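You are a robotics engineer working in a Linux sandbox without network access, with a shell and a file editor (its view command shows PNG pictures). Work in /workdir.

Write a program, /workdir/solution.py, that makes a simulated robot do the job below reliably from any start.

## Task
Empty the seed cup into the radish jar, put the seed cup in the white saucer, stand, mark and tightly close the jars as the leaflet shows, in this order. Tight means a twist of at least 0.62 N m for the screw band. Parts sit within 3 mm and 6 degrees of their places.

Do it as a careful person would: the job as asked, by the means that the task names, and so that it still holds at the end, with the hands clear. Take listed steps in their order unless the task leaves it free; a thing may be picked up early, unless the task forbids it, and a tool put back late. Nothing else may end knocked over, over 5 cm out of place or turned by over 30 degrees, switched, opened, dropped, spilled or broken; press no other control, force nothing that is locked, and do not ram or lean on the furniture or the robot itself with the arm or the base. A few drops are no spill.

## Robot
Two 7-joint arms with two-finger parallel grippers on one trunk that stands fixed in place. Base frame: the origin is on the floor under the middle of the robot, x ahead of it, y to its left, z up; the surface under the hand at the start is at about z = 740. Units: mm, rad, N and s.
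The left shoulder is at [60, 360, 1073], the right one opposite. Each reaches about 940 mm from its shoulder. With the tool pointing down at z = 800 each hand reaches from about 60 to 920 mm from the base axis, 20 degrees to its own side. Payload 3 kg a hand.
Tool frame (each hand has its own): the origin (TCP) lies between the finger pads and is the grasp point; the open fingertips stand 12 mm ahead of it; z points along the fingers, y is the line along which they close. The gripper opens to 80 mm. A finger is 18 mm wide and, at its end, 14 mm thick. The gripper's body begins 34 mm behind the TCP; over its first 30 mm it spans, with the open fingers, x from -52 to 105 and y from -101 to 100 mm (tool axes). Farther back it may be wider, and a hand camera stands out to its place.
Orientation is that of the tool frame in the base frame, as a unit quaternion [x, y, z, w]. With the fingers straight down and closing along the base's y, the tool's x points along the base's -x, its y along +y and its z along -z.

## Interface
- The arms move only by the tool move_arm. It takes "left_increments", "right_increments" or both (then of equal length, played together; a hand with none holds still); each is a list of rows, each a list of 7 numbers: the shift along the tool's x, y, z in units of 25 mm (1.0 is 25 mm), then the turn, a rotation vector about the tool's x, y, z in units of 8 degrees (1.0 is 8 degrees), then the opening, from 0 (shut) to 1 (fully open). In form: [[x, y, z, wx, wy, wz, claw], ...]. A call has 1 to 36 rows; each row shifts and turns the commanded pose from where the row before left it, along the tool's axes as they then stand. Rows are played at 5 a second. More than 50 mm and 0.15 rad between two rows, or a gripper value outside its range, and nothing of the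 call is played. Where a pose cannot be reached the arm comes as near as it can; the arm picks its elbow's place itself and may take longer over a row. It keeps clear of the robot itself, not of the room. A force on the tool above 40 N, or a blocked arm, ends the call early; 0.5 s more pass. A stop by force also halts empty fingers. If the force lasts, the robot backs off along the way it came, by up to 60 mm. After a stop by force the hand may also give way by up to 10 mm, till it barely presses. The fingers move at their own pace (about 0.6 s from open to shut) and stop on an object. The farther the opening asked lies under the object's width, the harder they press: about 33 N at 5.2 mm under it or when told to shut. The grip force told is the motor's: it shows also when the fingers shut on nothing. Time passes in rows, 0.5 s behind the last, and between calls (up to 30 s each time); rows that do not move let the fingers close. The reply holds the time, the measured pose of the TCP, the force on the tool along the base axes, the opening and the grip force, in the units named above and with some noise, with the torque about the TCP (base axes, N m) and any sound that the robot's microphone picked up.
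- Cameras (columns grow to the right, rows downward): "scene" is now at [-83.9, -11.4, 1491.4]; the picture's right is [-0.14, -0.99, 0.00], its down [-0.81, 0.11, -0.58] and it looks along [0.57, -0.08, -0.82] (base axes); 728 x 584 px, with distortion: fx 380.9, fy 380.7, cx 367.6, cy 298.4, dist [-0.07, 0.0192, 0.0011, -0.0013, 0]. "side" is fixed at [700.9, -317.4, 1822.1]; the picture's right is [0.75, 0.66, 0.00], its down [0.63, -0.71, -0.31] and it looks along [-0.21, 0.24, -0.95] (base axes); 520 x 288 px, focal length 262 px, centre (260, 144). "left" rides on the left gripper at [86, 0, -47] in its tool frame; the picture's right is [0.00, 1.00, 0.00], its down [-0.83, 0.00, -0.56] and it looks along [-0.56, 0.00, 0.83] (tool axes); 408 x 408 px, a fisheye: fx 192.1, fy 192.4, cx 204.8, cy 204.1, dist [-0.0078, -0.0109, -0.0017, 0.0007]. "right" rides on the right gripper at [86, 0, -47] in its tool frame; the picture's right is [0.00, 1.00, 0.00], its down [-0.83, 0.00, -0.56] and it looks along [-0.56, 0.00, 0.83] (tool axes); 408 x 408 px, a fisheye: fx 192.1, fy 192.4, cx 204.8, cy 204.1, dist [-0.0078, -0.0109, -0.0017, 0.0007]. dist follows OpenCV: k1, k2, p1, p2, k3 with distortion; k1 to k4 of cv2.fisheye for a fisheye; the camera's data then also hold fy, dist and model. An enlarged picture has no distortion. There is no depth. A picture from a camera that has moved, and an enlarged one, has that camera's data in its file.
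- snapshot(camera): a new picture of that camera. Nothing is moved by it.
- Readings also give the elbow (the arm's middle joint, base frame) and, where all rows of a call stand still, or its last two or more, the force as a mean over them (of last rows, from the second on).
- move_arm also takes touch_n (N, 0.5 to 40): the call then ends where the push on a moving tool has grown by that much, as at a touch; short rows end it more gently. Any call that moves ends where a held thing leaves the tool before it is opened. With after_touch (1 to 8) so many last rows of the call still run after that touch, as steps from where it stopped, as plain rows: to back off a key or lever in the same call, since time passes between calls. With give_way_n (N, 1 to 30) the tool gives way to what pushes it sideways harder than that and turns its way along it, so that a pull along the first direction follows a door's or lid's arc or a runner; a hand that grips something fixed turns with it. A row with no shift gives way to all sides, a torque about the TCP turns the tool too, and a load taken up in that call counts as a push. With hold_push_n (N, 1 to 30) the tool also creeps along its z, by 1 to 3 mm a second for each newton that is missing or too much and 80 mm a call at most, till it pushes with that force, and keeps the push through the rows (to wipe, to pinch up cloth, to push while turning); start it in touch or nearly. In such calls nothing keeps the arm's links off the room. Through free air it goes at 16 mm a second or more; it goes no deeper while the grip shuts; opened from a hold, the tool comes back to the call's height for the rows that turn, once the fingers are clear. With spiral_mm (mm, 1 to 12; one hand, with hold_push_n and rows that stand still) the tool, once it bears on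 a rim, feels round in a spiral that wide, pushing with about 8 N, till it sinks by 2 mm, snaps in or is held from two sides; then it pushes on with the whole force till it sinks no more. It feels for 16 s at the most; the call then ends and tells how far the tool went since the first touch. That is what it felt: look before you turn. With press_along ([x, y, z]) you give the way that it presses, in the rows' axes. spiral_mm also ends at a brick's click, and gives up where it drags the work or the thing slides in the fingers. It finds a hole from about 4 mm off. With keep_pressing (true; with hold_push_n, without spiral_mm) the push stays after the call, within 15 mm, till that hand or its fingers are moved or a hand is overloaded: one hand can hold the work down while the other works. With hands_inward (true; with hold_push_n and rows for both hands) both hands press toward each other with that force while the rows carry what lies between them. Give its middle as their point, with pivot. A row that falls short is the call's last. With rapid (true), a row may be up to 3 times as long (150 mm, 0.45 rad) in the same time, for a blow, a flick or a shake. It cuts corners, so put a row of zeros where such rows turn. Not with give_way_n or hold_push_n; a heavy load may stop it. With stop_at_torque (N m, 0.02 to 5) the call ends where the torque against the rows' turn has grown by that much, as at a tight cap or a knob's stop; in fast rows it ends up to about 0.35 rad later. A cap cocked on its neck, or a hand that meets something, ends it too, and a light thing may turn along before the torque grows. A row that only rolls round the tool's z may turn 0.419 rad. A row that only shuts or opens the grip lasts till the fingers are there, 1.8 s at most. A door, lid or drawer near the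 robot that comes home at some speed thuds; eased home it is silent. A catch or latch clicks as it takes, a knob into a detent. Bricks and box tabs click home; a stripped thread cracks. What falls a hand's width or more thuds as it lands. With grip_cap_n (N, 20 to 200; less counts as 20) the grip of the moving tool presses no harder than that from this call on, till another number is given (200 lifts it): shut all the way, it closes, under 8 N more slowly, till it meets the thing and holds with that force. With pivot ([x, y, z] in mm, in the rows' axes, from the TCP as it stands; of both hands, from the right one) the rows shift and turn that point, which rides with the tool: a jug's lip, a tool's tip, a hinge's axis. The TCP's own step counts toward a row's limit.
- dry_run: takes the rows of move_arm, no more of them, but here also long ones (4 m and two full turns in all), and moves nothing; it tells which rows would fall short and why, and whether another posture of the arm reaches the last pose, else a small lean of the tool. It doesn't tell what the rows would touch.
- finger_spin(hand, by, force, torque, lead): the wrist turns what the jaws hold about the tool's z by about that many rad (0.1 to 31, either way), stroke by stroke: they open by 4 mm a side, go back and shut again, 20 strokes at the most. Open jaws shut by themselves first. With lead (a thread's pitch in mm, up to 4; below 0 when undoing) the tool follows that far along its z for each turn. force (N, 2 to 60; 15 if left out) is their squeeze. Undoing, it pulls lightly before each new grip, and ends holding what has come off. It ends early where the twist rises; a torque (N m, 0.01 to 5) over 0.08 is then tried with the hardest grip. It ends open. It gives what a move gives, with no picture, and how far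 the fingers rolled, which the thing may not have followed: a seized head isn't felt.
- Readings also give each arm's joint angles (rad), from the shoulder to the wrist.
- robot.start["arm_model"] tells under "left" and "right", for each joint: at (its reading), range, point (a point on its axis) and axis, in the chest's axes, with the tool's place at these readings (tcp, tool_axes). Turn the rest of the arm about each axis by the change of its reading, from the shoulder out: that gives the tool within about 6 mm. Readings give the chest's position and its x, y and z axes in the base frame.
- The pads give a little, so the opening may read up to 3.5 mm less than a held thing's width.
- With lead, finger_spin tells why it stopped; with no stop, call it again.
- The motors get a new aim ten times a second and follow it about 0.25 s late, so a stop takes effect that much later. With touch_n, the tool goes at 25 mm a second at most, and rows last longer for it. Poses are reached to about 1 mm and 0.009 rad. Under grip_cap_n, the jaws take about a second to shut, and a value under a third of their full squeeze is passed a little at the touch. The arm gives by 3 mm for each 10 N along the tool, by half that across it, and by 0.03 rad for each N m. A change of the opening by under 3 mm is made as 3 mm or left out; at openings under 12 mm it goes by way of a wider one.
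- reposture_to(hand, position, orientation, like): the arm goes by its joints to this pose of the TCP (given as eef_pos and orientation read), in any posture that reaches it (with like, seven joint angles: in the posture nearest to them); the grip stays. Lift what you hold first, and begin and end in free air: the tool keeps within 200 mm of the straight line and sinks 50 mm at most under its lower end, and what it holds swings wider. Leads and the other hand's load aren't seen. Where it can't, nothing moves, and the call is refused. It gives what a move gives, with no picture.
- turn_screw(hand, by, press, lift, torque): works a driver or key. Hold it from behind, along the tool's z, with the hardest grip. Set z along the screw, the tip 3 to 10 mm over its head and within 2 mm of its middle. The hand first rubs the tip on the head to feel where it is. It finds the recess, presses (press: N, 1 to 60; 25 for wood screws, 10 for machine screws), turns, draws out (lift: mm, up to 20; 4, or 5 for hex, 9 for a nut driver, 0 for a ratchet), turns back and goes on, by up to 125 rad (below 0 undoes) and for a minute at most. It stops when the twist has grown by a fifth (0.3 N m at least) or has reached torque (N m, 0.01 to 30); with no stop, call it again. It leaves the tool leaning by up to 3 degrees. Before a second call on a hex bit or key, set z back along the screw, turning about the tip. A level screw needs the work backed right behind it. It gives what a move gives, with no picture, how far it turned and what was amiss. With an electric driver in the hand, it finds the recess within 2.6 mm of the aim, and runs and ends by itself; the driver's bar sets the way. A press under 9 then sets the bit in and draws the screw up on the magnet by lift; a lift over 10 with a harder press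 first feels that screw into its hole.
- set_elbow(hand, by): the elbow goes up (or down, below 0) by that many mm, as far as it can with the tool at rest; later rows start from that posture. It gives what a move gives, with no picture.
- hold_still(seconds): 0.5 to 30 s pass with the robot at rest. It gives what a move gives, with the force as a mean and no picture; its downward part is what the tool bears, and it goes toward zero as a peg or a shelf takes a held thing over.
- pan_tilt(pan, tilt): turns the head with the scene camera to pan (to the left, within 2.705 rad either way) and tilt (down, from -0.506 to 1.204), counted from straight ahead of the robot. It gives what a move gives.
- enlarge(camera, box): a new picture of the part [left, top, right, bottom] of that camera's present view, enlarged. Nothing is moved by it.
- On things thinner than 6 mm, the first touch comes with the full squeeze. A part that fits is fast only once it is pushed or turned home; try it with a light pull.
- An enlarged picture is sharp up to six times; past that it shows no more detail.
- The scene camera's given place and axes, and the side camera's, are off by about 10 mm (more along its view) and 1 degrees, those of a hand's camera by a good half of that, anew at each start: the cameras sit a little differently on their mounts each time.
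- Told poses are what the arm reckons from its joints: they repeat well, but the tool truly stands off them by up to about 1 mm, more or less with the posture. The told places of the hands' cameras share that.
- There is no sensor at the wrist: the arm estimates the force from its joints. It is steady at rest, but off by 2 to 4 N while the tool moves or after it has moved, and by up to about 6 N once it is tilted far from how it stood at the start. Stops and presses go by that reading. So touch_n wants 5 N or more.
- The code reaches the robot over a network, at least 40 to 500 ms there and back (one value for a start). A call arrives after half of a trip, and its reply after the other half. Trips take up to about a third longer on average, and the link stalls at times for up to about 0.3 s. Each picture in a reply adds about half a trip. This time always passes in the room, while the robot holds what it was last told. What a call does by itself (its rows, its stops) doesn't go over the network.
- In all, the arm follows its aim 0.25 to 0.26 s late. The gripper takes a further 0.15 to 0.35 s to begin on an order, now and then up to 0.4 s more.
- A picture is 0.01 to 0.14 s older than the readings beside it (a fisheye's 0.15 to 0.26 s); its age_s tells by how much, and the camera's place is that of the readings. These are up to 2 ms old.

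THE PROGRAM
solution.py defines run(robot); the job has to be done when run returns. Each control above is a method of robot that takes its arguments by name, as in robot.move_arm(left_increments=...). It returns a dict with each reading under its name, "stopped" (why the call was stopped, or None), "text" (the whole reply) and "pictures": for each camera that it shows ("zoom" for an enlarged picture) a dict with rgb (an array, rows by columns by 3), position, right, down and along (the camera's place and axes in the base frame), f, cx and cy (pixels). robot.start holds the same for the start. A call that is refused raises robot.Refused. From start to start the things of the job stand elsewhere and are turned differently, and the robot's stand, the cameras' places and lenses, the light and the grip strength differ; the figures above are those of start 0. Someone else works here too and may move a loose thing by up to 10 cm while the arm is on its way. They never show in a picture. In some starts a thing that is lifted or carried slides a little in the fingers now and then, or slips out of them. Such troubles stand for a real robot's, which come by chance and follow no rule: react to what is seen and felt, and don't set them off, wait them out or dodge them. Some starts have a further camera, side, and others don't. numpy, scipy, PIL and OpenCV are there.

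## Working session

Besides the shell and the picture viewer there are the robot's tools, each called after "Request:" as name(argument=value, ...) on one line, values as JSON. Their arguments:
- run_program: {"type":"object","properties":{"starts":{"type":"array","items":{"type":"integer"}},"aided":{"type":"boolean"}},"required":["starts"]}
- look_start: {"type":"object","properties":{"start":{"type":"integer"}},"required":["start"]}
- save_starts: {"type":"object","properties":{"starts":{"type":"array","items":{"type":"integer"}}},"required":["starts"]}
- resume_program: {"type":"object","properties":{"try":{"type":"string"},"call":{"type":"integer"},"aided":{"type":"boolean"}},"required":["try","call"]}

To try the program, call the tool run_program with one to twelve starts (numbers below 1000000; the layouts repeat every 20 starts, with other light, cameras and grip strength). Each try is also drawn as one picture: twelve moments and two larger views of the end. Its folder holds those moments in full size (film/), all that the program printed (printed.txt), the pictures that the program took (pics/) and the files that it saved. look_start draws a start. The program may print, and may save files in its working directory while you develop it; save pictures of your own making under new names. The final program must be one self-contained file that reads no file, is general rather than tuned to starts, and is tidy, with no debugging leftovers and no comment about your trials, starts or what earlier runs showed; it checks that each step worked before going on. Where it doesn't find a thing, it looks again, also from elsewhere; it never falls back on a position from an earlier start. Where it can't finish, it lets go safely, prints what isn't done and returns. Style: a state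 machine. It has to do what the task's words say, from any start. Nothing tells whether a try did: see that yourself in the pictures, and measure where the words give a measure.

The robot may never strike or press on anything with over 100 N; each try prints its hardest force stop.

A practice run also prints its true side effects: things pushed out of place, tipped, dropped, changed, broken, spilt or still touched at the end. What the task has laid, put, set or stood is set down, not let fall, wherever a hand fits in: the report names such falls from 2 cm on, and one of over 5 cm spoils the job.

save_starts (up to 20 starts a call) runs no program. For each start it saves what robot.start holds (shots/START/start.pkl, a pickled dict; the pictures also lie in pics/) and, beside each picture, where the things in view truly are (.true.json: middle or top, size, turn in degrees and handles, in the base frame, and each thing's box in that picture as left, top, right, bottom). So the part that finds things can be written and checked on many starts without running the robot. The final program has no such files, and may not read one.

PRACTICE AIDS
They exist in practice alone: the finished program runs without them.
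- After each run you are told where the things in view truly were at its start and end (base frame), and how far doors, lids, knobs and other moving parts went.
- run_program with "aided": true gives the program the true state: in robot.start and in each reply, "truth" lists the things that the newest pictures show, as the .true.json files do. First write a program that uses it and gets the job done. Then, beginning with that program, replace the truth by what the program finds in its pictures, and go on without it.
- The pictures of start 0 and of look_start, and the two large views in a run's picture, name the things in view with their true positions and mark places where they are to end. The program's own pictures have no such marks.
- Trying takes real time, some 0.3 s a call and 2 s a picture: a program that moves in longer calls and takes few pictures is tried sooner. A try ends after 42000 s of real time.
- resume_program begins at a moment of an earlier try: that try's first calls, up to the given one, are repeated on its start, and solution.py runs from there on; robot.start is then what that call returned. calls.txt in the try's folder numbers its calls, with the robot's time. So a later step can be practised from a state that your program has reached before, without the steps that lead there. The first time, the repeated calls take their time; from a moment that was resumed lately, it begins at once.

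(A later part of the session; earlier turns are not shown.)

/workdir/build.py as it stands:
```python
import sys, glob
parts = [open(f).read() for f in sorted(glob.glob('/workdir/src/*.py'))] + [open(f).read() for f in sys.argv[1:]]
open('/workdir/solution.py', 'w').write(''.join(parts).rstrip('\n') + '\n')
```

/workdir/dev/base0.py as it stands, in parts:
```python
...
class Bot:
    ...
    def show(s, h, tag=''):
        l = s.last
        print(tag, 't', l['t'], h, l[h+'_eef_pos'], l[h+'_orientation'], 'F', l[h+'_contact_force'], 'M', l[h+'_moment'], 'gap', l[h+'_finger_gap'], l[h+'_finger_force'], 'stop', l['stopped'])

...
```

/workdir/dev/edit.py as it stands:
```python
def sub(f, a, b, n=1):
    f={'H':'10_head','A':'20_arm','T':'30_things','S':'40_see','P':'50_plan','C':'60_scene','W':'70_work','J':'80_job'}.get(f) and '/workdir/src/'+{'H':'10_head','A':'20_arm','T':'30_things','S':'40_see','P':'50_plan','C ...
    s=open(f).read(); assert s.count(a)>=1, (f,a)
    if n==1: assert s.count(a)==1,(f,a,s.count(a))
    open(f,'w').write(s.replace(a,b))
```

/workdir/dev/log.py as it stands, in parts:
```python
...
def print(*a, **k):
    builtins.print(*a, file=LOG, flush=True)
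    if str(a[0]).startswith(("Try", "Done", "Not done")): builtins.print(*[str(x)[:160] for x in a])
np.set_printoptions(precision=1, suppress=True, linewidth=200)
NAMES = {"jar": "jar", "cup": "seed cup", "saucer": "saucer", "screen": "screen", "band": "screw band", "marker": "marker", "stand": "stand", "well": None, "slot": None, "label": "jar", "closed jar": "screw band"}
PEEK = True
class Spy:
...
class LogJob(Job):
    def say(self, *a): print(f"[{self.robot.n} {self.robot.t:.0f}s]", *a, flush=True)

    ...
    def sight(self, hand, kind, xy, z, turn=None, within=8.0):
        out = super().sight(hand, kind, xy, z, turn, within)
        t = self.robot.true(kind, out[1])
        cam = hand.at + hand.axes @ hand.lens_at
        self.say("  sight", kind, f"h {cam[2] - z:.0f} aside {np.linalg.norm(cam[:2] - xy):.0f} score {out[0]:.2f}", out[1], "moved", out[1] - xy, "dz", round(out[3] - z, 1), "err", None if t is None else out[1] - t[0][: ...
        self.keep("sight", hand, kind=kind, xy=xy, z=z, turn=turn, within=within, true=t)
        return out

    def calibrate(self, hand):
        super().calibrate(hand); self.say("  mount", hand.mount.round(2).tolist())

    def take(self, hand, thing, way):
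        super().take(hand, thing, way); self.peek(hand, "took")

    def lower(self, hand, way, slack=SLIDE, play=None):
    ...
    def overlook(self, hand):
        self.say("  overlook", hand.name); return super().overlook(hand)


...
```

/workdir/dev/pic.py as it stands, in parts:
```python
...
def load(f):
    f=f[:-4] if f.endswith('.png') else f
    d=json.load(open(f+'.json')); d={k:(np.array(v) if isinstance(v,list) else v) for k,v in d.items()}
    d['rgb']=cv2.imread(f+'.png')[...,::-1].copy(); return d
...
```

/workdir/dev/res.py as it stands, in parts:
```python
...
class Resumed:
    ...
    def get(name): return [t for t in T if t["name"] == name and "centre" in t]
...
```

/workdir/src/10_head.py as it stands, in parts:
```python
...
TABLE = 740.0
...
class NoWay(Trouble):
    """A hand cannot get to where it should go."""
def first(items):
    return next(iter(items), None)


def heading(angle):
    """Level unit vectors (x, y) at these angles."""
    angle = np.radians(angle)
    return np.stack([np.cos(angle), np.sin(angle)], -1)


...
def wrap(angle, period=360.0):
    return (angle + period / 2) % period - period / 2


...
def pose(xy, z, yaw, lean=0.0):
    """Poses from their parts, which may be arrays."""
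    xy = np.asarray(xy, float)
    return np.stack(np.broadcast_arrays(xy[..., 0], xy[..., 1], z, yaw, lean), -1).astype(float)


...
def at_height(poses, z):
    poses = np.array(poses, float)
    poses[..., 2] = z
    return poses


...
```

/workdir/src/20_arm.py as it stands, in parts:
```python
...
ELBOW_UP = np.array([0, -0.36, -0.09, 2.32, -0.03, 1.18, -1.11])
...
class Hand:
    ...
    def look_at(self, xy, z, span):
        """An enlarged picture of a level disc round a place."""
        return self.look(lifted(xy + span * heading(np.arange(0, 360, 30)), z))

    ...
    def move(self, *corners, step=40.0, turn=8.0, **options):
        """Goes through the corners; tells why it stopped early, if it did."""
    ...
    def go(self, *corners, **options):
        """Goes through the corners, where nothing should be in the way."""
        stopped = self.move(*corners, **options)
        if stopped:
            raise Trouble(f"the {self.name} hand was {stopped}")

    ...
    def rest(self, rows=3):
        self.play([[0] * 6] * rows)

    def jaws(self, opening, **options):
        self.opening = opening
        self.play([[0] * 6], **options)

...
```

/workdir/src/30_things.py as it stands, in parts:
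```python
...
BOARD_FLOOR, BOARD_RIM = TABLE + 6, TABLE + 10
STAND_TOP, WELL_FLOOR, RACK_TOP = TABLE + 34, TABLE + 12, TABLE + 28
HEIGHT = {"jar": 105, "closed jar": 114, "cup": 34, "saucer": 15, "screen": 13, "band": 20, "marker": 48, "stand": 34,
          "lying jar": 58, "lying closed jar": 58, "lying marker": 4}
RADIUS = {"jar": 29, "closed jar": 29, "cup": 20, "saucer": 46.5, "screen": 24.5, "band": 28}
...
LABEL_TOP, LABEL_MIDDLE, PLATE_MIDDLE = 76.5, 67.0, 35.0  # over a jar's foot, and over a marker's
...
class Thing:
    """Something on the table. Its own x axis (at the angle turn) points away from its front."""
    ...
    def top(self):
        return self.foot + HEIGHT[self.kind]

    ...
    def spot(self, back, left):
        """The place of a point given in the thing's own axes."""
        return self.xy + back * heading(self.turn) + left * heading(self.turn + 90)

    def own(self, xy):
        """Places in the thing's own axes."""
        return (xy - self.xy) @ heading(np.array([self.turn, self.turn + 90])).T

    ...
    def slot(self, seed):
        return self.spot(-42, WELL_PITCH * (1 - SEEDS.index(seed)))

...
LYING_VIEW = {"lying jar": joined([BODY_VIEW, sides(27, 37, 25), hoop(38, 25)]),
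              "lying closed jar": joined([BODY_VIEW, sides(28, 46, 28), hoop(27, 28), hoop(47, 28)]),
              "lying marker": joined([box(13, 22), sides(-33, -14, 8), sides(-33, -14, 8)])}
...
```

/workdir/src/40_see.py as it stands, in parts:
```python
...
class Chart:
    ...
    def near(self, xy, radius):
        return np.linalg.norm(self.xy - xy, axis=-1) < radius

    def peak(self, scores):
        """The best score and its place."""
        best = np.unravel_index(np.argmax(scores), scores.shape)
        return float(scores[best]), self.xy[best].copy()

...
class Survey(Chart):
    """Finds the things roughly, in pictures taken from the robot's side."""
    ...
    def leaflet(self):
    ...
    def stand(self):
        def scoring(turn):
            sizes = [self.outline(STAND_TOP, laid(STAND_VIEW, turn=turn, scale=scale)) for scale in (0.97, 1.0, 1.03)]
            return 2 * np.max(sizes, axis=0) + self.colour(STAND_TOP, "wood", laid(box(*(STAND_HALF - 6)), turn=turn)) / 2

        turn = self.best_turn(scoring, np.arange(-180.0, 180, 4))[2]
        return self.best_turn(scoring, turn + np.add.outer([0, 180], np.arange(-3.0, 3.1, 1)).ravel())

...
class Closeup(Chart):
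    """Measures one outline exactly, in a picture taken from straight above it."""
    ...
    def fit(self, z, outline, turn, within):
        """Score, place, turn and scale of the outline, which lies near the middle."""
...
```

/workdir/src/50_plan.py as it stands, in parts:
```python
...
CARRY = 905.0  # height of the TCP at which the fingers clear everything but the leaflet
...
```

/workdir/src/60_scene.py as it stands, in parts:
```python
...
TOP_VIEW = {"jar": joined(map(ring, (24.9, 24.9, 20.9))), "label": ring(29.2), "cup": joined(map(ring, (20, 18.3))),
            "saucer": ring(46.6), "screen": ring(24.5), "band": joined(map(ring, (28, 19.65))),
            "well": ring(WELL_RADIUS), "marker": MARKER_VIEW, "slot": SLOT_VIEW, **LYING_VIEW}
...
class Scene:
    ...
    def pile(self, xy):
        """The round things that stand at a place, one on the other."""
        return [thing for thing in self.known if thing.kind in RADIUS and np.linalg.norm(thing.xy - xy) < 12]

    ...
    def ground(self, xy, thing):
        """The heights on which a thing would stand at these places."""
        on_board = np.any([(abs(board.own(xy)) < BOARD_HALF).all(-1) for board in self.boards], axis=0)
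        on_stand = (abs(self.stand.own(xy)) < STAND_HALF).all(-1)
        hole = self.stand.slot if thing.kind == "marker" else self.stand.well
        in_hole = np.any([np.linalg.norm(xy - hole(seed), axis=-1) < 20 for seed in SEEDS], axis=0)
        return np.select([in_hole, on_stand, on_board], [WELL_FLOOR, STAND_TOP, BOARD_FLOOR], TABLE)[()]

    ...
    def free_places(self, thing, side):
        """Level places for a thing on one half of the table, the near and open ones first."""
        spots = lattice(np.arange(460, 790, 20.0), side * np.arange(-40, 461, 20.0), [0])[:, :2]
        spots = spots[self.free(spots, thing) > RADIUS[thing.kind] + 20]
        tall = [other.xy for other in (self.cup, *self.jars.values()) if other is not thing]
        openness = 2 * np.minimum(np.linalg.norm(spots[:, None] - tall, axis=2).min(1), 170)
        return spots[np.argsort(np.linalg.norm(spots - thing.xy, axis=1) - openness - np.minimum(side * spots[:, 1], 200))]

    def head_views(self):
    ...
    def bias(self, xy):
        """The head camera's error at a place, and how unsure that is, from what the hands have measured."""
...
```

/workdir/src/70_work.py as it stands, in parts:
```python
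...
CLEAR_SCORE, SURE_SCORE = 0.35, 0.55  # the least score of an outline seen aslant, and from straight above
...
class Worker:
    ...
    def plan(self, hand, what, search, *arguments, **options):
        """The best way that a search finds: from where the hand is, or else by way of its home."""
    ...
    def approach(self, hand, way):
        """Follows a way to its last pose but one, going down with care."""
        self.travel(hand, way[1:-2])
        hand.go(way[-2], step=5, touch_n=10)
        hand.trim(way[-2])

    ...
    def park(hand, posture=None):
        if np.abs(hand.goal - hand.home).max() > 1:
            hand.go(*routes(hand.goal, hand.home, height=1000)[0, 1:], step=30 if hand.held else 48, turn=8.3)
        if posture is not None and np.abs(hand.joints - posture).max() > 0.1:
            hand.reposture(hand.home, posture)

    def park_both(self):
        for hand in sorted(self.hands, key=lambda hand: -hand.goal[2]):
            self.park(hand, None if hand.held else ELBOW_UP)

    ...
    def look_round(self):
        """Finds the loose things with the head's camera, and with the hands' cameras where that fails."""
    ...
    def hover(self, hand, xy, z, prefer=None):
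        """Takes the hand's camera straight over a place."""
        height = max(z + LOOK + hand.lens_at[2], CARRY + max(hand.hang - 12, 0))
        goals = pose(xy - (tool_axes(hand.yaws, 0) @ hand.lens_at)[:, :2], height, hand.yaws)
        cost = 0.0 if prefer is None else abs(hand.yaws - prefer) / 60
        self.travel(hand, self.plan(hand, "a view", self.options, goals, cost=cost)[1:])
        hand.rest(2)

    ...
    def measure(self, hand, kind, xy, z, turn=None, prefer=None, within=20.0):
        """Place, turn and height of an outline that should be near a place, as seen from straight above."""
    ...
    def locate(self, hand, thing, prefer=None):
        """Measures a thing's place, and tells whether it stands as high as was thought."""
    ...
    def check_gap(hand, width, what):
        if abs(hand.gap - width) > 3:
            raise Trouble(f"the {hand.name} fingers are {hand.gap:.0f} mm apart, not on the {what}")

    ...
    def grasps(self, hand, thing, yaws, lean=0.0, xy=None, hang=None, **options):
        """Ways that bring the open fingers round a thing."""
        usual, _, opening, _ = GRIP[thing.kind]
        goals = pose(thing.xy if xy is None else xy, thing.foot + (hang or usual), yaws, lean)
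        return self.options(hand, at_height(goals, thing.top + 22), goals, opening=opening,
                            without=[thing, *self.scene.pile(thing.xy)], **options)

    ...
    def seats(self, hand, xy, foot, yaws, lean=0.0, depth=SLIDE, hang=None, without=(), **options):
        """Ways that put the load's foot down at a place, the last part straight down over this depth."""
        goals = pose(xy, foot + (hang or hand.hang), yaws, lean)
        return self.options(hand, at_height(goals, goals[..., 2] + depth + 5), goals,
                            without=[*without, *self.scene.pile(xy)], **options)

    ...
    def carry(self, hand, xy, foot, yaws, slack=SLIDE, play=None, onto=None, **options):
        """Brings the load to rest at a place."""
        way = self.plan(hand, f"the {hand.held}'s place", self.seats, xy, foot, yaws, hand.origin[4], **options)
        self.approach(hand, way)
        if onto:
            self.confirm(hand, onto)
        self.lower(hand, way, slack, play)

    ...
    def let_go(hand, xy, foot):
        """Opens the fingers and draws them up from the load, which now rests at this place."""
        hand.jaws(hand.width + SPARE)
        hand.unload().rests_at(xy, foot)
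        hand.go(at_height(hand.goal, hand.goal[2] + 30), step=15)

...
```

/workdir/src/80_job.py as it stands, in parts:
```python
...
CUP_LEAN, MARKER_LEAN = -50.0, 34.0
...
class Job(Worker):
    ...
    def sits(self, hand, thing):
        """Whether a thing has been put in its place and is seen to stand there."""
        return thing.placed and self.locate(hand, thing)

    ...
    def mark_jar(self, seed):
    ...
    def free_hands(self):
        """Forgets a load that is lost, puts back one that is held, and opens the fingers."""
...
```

View /workdir/pics/ly.png

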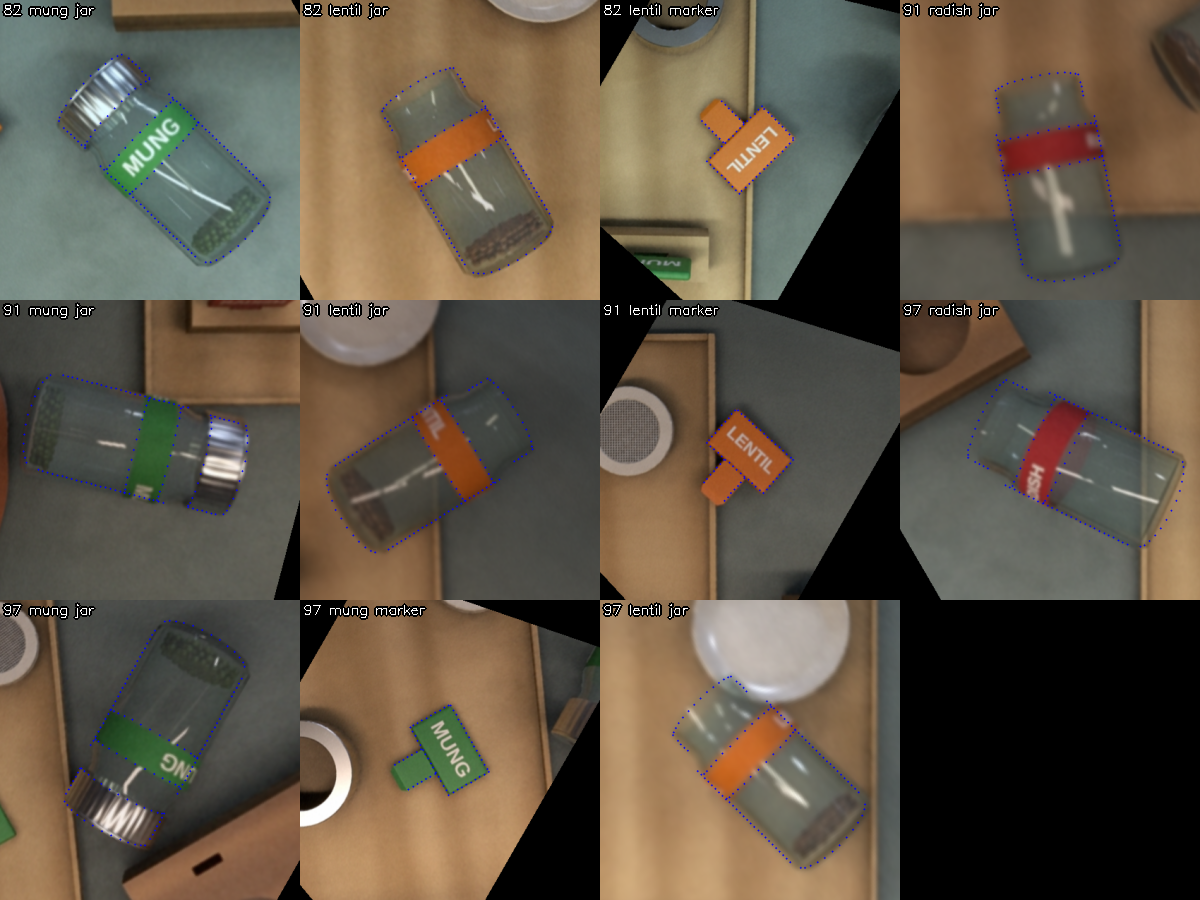

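```bash
cd /workdir/dev && python3 - <<'EOF'
from edit import sub
sub('A','''        self.hang, self.width = 0.0, 0.0  # how far the load hangs under the TCP, and the gap on it
''','''        self.hang, self.ahead = 0.0, 0.0  # how far the load's foot is under the TCP, and ahead of it
        self.width = 0.0  # the gap on the load
''')
sub('A','thing, self.held, self.hang = self.held, None, 0.0','thing, self.held, self.hang, self.ahead = self.held, None, 0.0, 0.0')
sub('C','''        return np.select([in_hole, on_stand, on_board], [WELL_FLOOR, STAND_TOP, BOARD_FLOOR], TABLE)[()]
''','''        in_hole &= thing.kind not in LYING_VIEW
        return np.select([in_hole, on_stand, on_board], [WELL_FLOOR, STAND_TOP, BOARD_FLOOR], TABLE)[()]
''')
sub('C','> RADIUS[thing.kind] + 20]','> RADIUS.get(thing.kind, 36) + 20]')
sub('C','''        back, aside = np.moveaxis(self.leaflet.own(places), -1, 0)
        allowed = ((back < 0) | (abs(aside) > 260)) & (abs(places[..., 1]) < 570)
''','''        allowed = self.before_leaflet(places)
''')
sub('C','''    def search(self, chart''','''    def before_leaflet(self, places):
        """Which places lie in the working area, and not where the leaflet's drawings show."""
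        back, aside = np.moveaxis(self.leaflet.own(places), -1, 0)
        return ((back < 0) | (abs(aside) > 260)) & (abs(places[..., 1]) < 570)

    def patches(self, views, fallen, by_head):
        """The places at which the views show a patch in the colour of a fallen thing."""
        chart = Survey(views)
        places = chart.xy + by_head * self.bias((650, 0))[0]
        scores = chart.patches(fallen.seed, BOARD_FLOOR + 0.7 * HEIGHT[fallen.kind]) * self.before_leaflet(places)
        for _ in range(4):
            score, xy = chart.peak(scores)
            if score > 0.5:
                yield xy + by_head * self.bias(xy)[0]
            scores = scores * ~chart.near(xy, 50)

    def search(self, chart''')
sub('W','''        "marker": (40, 44, 58, 20)}''','''        "marker": (40, 44, 58, 20), "lying marker": (24, 44, 56, 20),
        "lying jar": (34, 57, 76, 200), "lying closed jar": (34, 57, 76, 200)}''')
sub('W','''CLEAR_SCORE, SURE_SCORE = 0.35, 0.55  # the least score of an outline seen aslant, and from straight above
''','''CLEAR_SCORE, SURE_SCORE = 0.35, 0.55  # the least score of an outline seen aslant, and from straight above
FAINT_SCORE = {"marker": 0.25, "slot": 0.5, "lying jar": 0.3, "lying closed jar": 0.3}
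''')
sub('W','{"marker": 0.25, "slot": 0.5}.get(kind, SURE_SCORE)','FAINT_SCORE.get(kind, SURE_SCORE)')
sub('W','''    def confirm(self, hand, thing):''','''    def find_fallen(self, hand, thing):
        """A jar or a marker that lies on its side, found by its colour and then by its outline; or None."""
        scene, fallen = self.scene, Thing("lying " + thing.kind, seed=thing.seed)
        middle = HEIGHT[fallen.kind] / 2
        for by_head in (True, False):
            self.park_both()
            fits = [(0.0,)]
            for xy in scene.patches(scene.head_views() if by_head else self.overlook(hand), fallen, by_head):
                z = scene.ground(xy, fallen) + middle
                with suppress(NoWay):
                    self.hover(hand, xy, z + 100)
                    fits.append(Closeup(hand.look_at(xy, z, 100), xy, 120, 1.0).any_way(z, TOP_VIEW[fallen.kind], 45))
            score, *place = max(fits, key=lambda fit: fit[0])
            if score > FAINT_SCORE.get(fallen.kind, SURE_SCORE):
                fallen.xy, fallen.turn = place
                self.locate_fallen(hand, fallen)
                thing.xy = fallen.xy
                return fallen
        return None

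    def locate_fallen(self, hand, fallen):
        z = self.scene.ground(fallen.xy, fallen) + HEIGHT[fallen.kind] / 2
        fallen.xy, fallen.turn, _ = self.measure(hand, fallen.kind, fallen.xy, z, fallen.turn, within=10.0)
        fallen.foot = self.scene.ground(fallen.xy, fallen)

    def confirm(self, hand, thing):''')
sub('H','from functools import partial','from contextlib import suppress\nfrom functools import partial')
sub('W','''        hand.jaws(0, grip_cap_n=limit)
        hand.rest(2)
        self.check_gap(hand, width, thing)
        hand.held, hand.origin, hand.width, hand.hang = thing, way[-1], width, way[-1, 2] - thing.foot
        thing.placed = False
        hand.go(at_height(way[-1], way[-1, 2] + 15), step=5)
''','''        if thing.kind == "lying marker":  # the fingertips feel for what it lies on, and stay just over that
            hand.move(at_height(way[-1], thing.foot + 8), step=1.2, touch_n=5.5)
            hand.go(at_height(hand.goal, hand.goal[2] + 0.8))
        hand.jaws(0, grip_cap_n=limit)
        hand.rest(2)
        self.check_gap(hand, width, thing)
        hand.held, hand.origin, hand.width, hand.hang = thing, hand.goal.copy(), width, hand.goal[2] - thing.foot
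        thing.placed = False
        hand.go(at_height(hand.goal, hand.goal[2] + 15), step=5)
''')
sub('W','''        goals = pose(xy, foot + (hang or hand.hang), yaws, lean)
''','''        goals = pose(xy - hand.ahead * heading(yaws), foot + (hang or hand.hang), yaws, lean)
''')
sub('J','''        if self.sits(hand, marker):
            return
        xy = marker.xy
        if np.linalg.norm(xy - stand.slot(seed)) > 20:
            xy, _, _ = self.measure(hand, "slot", stand.slot(seed), STAND_TOP, stand.turn, within=8)
''','''        xy, top = stand.slot(seed), WELL_FLOOR + HEIGHT["marker"]
        self.hover(hand, xy, top)
        if self.sight(hand, "marker", xy, top, stand.turn)[0] > FAINT_SCORE["marker"] and not hand.held:
            marker.xy, marker.foot, marker.turn, marker.placed = xy, WELL_FLOOR, stand.turn, True
            if self.sits(hand, marker):
                return
        else:
            xy, _, _ = self.measure(hand, "slot", xy, STAND_TOP, stand.turn, within=8)
''')
sub('J','''    # ------------------------------------------------------------ trouble
''','''    # ------------------------------------------------------------ things that have fallen over

    def raisings(self, hand, jar, fallen):
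        """Ways to a lying jar's label and on, that swing it upright onto a free place."""
        for lean in (15, 0):
            for pick in self.grasps(hand, fallen, fallen.turn + np.arange(-540, 541, 360), lean):
                for xy in self.scene.free_places(jar, hand.side)[::2]:
                    for way, _ in self.seats(hand, xy, self.scene.ground(xy, jar), hand.yaws, lean - 90, hang=LABEL_MIDDLE,
                                             after=pick, without=[jar], opening=80, height=CARRY + LABEL_MIDDLE):
                        yield pick[0], way

    def raise_jar(self, hand, jar, fallen):
        self.park(hand, ELBOW_UP)
        pick, way = first(self.raisings(hand, jar, fallen)) or (None, None)
        if pick is None:
            raise NoWay(f"there is no way to stand the {jar} up")
        self.take(hand, fallen, pick)
        hand.held, hand.hang, hand.origin[4], jar.returned = jar, LABEL_MIDDLE, way[-1, 4], True
        self.approach(hand, way)
        self.lower(hand, way)
        self.let_go(hand, way[-1, :2], way[-1, 2] - LABEL_MIDDLE)

    def lay_flat(self, hand, fallen):
        """Lays a fallen marker on a level place, turned so that the leaning hand can take it by its top."""
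        for xy in self.scene.free_places(fallen, hand.side):
            flat = Thing(fallen.kind, xy)
            flat.foot = self.scene.ground(xy, flat)
            for pinch, _ in self.grasps(hand, flat, hand.yaws, PINCH_LEAN, hang=PINCH_HEIGHT, margin=5.5):
                yaws = fallen.turn + np.arange(-360, 361, 180)
                self.take(hand, fallen, self.plan(hand, f"the {fallen}", self.grasps, fallen, yaws))
                hand.hang = 13.0
                self.carry(hand, xy, flat.foot, hand.origin[3] + pinch[-1, 3] - fallen.turn + np.arange(-720, 721, 360))
                fallen.turn = wrap(pinch[-1, 3])
                return self.let_go(hand, xy, flat.foot)
        raise NoWay(f"there is no free place for the {fallen}")

    def raise_marker(self, hand, marker, fallen):
        """Pinches a fallen marker near its top, swings it upright and puts it in its slot."""
        self.park(hand, ELBOW_UP)
        self.lay_flat(hand, fallen)
        self.locate_fallen(hand, fallen)
        marker.xy, marker.foot = fallen.xy, fallen.foot
        self.take(hand, fallen, self.plan(hand, f"the {fallen}", self.grasps, fallen, fallen.turn + np.arange(-360, 361, 360),
                                          PINCH_LEAN, fallen.spot(PINCH_HANG - PLATE_MIDDLE, 0), PINCH_HEIGHT,
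                                          without=[marker], margin=3.0))
        hand.held, hand.hang, hand.ahead, hand.origin[4] = marker, PINCH_HANG, hand.hang - 2, PINCH_LEAN + 90
        self.mark_jar(marker.seed)

    def pick_up(self, thing):
        """Looks once more for a jar or a marker that was missed, and stands it up if it has fallen over."""
        hand = self.left if thing.kind == "jar" else self.right
        try:
            self.locate(hand, thing)
        except (Missing, NoWay):
            fallen = self.find_fallen(hand, thing)
            if fallen:
                (self.raise_marker if thing.kind == "marker" else self.raise_jar)(hand, thing, fallen)
                thing.absent = []

    # ------------------------------------------------------------ trouble
''')
sub('J','''        self.look_round()

    def set_down''','''        self.look_round()
        for thing in (*self.scene.jars.values(), *self.scene.markers.values()):
            if thing.absent:
                self.pick_up(thing)

    def set_down''')
sub('J','''CUP_LEAN, MARKER_LEAN = -50.0, 34.0
''','''CUP_LEAN, MARKER_LEAN = -50.0, 34.0
# For taking a marker that lies flat: the hand's lean, the TCP's height, and its distance from the marker's foot.
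PINCH_LEAN, PINCH_HEIGHT, PINCH_HANG = -50.0, 16.6, 45.0
''')
sub('W','''    def grasps(self, hand, thing, yaws, lean=0.0, xy=None, hang=None, **options):''','''    def grasps(self, hand, thing, yaws, lean=0.0, xy=None, hang=None, without=(), **options):''')
sub('W','''without=[thing, *self.scene.pile(thing.xy)], **options)''','''without=[thing, *without, *self.scene.pile(thing.xy)], **options)''')
EOF
cat > e15.py <<'EOF'

def run(robot):
    import pickle
    d = pickle.load(open(f"/workdir/runs/044_start{START}/lying.pkl", "rb"))
    robot = Spy(Resumed(robot, START % 20)); job = LogJob(robot); sc = job.scene
    for h in job.hands: h.goal = h.home.copy()
    pool = [*sc.fixtures, sc.stand, sc.saucer, sc.cup, *sc.parts]
    for kind, seed, xy, turn, foot, placed in d["scene"]["things"]:
        t = next(t for t in pool if t.kind == kind.replace("closed ", "") and t.seed == seed and t not in sc.known and t not in (sc.screens["mung"], sc.bands["mung"]))
        t.kind, t.xy, t.turn, t.foot, t.placed, t.measured = kind, xy, turn, foot, placed, True; sc.known.append(t)
    sc.pairs = d["scene"]["pairs"]
    bands, sc.bands = sc.bands, {k: b for k, b in sc.bands.items() if k != "mung"}
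    sc.screens["mung"].placed = bands["mung"].placed = True
    job.calibrate(job.right); job.calibrate(job.left)
    any_way = Closeup.any_way
    def spy(self, *a): r = any_way(self, *a); job.say("  any_way", self.middle, round(r[0], 2), r[1], r[2]); return r
    Closeup.any_way = spy
    for t in d["truth"]:
        if t["name"].endswith(("jar", "marker")) and t["tilt"] > 30:
            seed, kind = t["name"].split(); thing = (sc.jars if kind == "jar" else sc.markers)[seed]; job.say(t["name"], t["centre"])
            for k in range(3):
                try:
                    job.free_hands(); job.look_round(); job.pick_up(thing); job.park_both(); break
                except (Trouble, robot.Refused) as e: print("Trying", thing, e)
            builtins.print([(u["name"], u["centre"], u["tilt"]) for u in robot.snapshot(camera="scene")["truth"] if u["name"] == t["name"]])
EOF
sed -i 's/"closed jar": "screw band"}/"closed jar": "screw band", "lying jar": "jar", "lying closed jar": "jar", "lying marker": "marker"}/' log.py
cd .. && (cat dev/e15.py; echo "START = 97") > /tmp/e.py && python3 build.py dev/log.py dev/res.py /tmp/e.py
```

```text
(no output)
```

Request:
resume_program(try="044_start97", call=372, aided=true)

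```text
start 97: the program ran to its end; ended at 867 s after 202 calls; force stops 0; side effects: mung marker is still touched; picture: runs/045_start97/film.png
truly, at the start (base frame, mm): seed cup middle [505.0, 43.0, 757.0], turned -5.0 degrees; radish jar middle [558.0, 152.0, 792.0], turned 162.0 degrees; cup saucer top [621.0, 414.0, 750.0], turned -177.0 degrees; wooden jar stand middle [712.0, 36.0, 757.0], turned -94.0 degrees; radish marker middle [760.0, -376.0, 770.0], turned -85.0 degrees; sprouting screen middle [537.0, -216.0, 752.0], turned 35.0 degrees; mung jar middle [715.0, 433.0, 798.0], turned -90.0 degrees; mung marker middle [745.0, -217.0, 770.0], turned -85.0 degrees; sprouting screen middle [526.0, -311.0, 752.0], turned 50.0 degrees; lentil jar middle [732.0, 296.0, 798.0], turned 128.0 degrees; lentil marker middle [752.0, -297.0, 770.0], turned -85.0 degrees; sprouting screen middle [562.0, -403.0, 752.0], turned -85.0 degrees; screw band middle [640.0, -219.0, 756.0], turned 95.0 degrees; screw band middle [648.0, -307.0, 756.0], turned 95.0 degrees; screw band middle [656.0, -394.0, 756.0], turned 95.0 degrees; jar board middle [645.0, 345.0, 745.0], turned -90.0 degrees
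truly, at the end (base frame, mm): seed cup middle [505.0, 43.0, 757.0], turned -5.0 degrees; radish jar middle [701.0, 142.0, 792.0], turned 110.0 degrees; cup saucer top [621.0, 414.0, 750.0], turned -178.0 degrees; wooden jar stand middle [655.0, 0.0, 757.0], turned -60.0 degrees; sprouting screen middle [537.0, -216.0, 752.0], turned 35.0 degrees; mung jar middle [605.0, -123.0, 792.0], turned -172.0 degrees; mung marker middle [642.0, -237.0, 763.0], turned 29.0 degrees; sprouting screen middle [606.0, -122.0, 845.0], turned -80.0 degrees; lentil jar middle [709.0, 414.0, 775.0], turned 136.0 degrees; lentil marker middle [752.0, -297.0, 770.0], turned -85.0 degrees; sprouting screen middle [562.0, -403.0, 752.0], turned -85.0 degrees; screw band middle [605.0, -123.0, 844.0], turned -169.0 degrees; screw band middle [648.0, -307.0, 756.0], turned 95.0 degrees; screw band middle [656.0, -394.0, 756.0], turned 95.0 degrees; band board middle [653.0, -306.0, 754.0], turned -85.0 degrees; white saucer middle [621.0, 414.0, 753.0], turned -178.0 degrees
[('radish jar', [701.0, 142.0, 792.0], 0)]
[('mung jar', [605.0, -123.0, 792.0], 0)]
Trying mung marker the right hand has no free way to the mung lying marker's place
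Trying mung marker the right hand has no free way to the mung lying marker's place
Trying mung marker the right hand has no free way to the mung lying marker's place
[('mung marker', [642.0, -237.0, 763.0], 90)]
Trying lentil jar the right hand has no free way to the mung lying marker's place
Trying lentil jar the right hand has no free way to the mung lying marker's place
Trying lentil jar the right hand has no free way to the mung lying marker's place
[('lentil jar', [709.0, 414.0, 775.0], 90)]
```

```bash
cd /workdir && grep -v "^Trying\|^   \[" runs/045_start97/log.txt | cut -c1-170 | head -50
```

```text
[12 582s]   mount [-8.94, 1.93, -4.21, -0.59, -0.04, -0.04]
[24 599s]   mount [1.21, -2.29, -3.42, -0.12, 0.04, 0.02]
[24 599s] radish jar [705.0, 175.0, 772.0]
[34 612s]   overlook left
[41 625s]   overlook right
[51 638s]   sight jar h 194 aside 1 score 0.23 [713.93 191.94] moved [ 3.93 -3.06] dz -11.5 err [ 8.93 16.94] tilt 99
[57 647s]   any_way [499.74  48.59] 0.22 [531.74  28.59] 120.0
[60 651s]   any_way [690.7  167.88] 0.47 [697.7  158.88] -116.0
[63 654s]   sight lying jar h 194 aside 0 score 0.33 [698.73 161.33] moved [1.03 2.44] dz 6.8 err [ -6.27 -13.67] tilt 99
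[75 675s]    took radish lying jar yaw 65 own [15.13  0.1 ] dz -2.5 tilt 99 gap 57.2 grip 32.6
[81 688s]    over radish jar yaw 75 own [-1.44 -0.8 ] dz -15.1 tilt 9 gap 57.2 grip 33.0
[82 693s]    landed [0.1 0.2 4.5] 
[87 701s] mung jar [587.0, -121.0, 768.0]
[91 704s]   overlook left
[98 717s]   overlook right
[108 731s]   sight closed jar h 194 aside 1 score 0.13 [ 619.26 -215.38] moved [ 4.43 -0.34] dz -1.6 err [-11.74 -69.38] tilt 90
[114 738s]   any_way [ 600.88 -219.13] 0.28 [ 556.88 -217.13] -176.0
[117 741s]   any_way [ 604.44 -135.01] 0.38 [ 598.44 -126.01] -28.0
[120 744s]   sight lying closed jar h 194 aside 2 score 0.36 [ 600.4  -127.46] moved [ 1.96 -1.45] dz 3.5 err [13.4  -6.46] tilt 90
[131 764s]    took mung lying closed jar yaw 151 own [15.18 -0.16] dz -5.9 tilt 90 gap 57.6 grip 32.6
[135 776s]    over mung closed jar yaw 150 own [-6.05  0.08] dz 37.0 tilt 0 gap 57.6 grip 32.7
[136 781s]    landed [ 0.2 -0.1  0.1] 
[141 789s] mung marker [642.0, -238.0, 748.0]
[145 791s]   overlook left
[152 804s]   overlook right
[162 817s]   sight marker h 195 aside 1 score 0.17 [ 632.82 -208.47] moved [-2.18 16.53] dz 8.6 err [-9.18 29.53] tilt 90
[168 824s]   any_way [ 630.88 -232.97] 0.78 [ 637.88 -227.97] 120.0
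[171 827s]   any_way [ 634.32 -124.82] 0.33 [ 648.32 -134.82] -72.0
[174 830s]   sight lying marker h 209 aside 2 score 0.79 [ 637.37 -227.42] moved [-0.51  0.55] dz 3.0 err [-4.63 10.58] tilt 90
[187 855s]    took mung lying marker yaw 119 own [-10.42   0.25] dz -10.5 tilt 90 gap 43.2 grip 17.2
[192 860s] lentil jar [709.0, 414.0, 774.0]
```

```bash
cd /workdir && wc -l src/*.py && cat build.py
```

```text
   86 src/10_head.py
  197 src/20_arm.py
  126 src/30_things.py
  226 src/40_see.py
   74 src/50_plan.py
  165 src/60_scene.py
  340 src/70_work.py
  566 src/80_job.py
 1780 total
import sys, glob
parts = [open(f).read() for f in sorted(glob.glob('/workdir/src/*.py'))] + [open(f).read() for f in sys.argv[1:]]
open('/workdir/solution.py', 'w').write(''.join(parts).rstrip('\n') + '\n')
```

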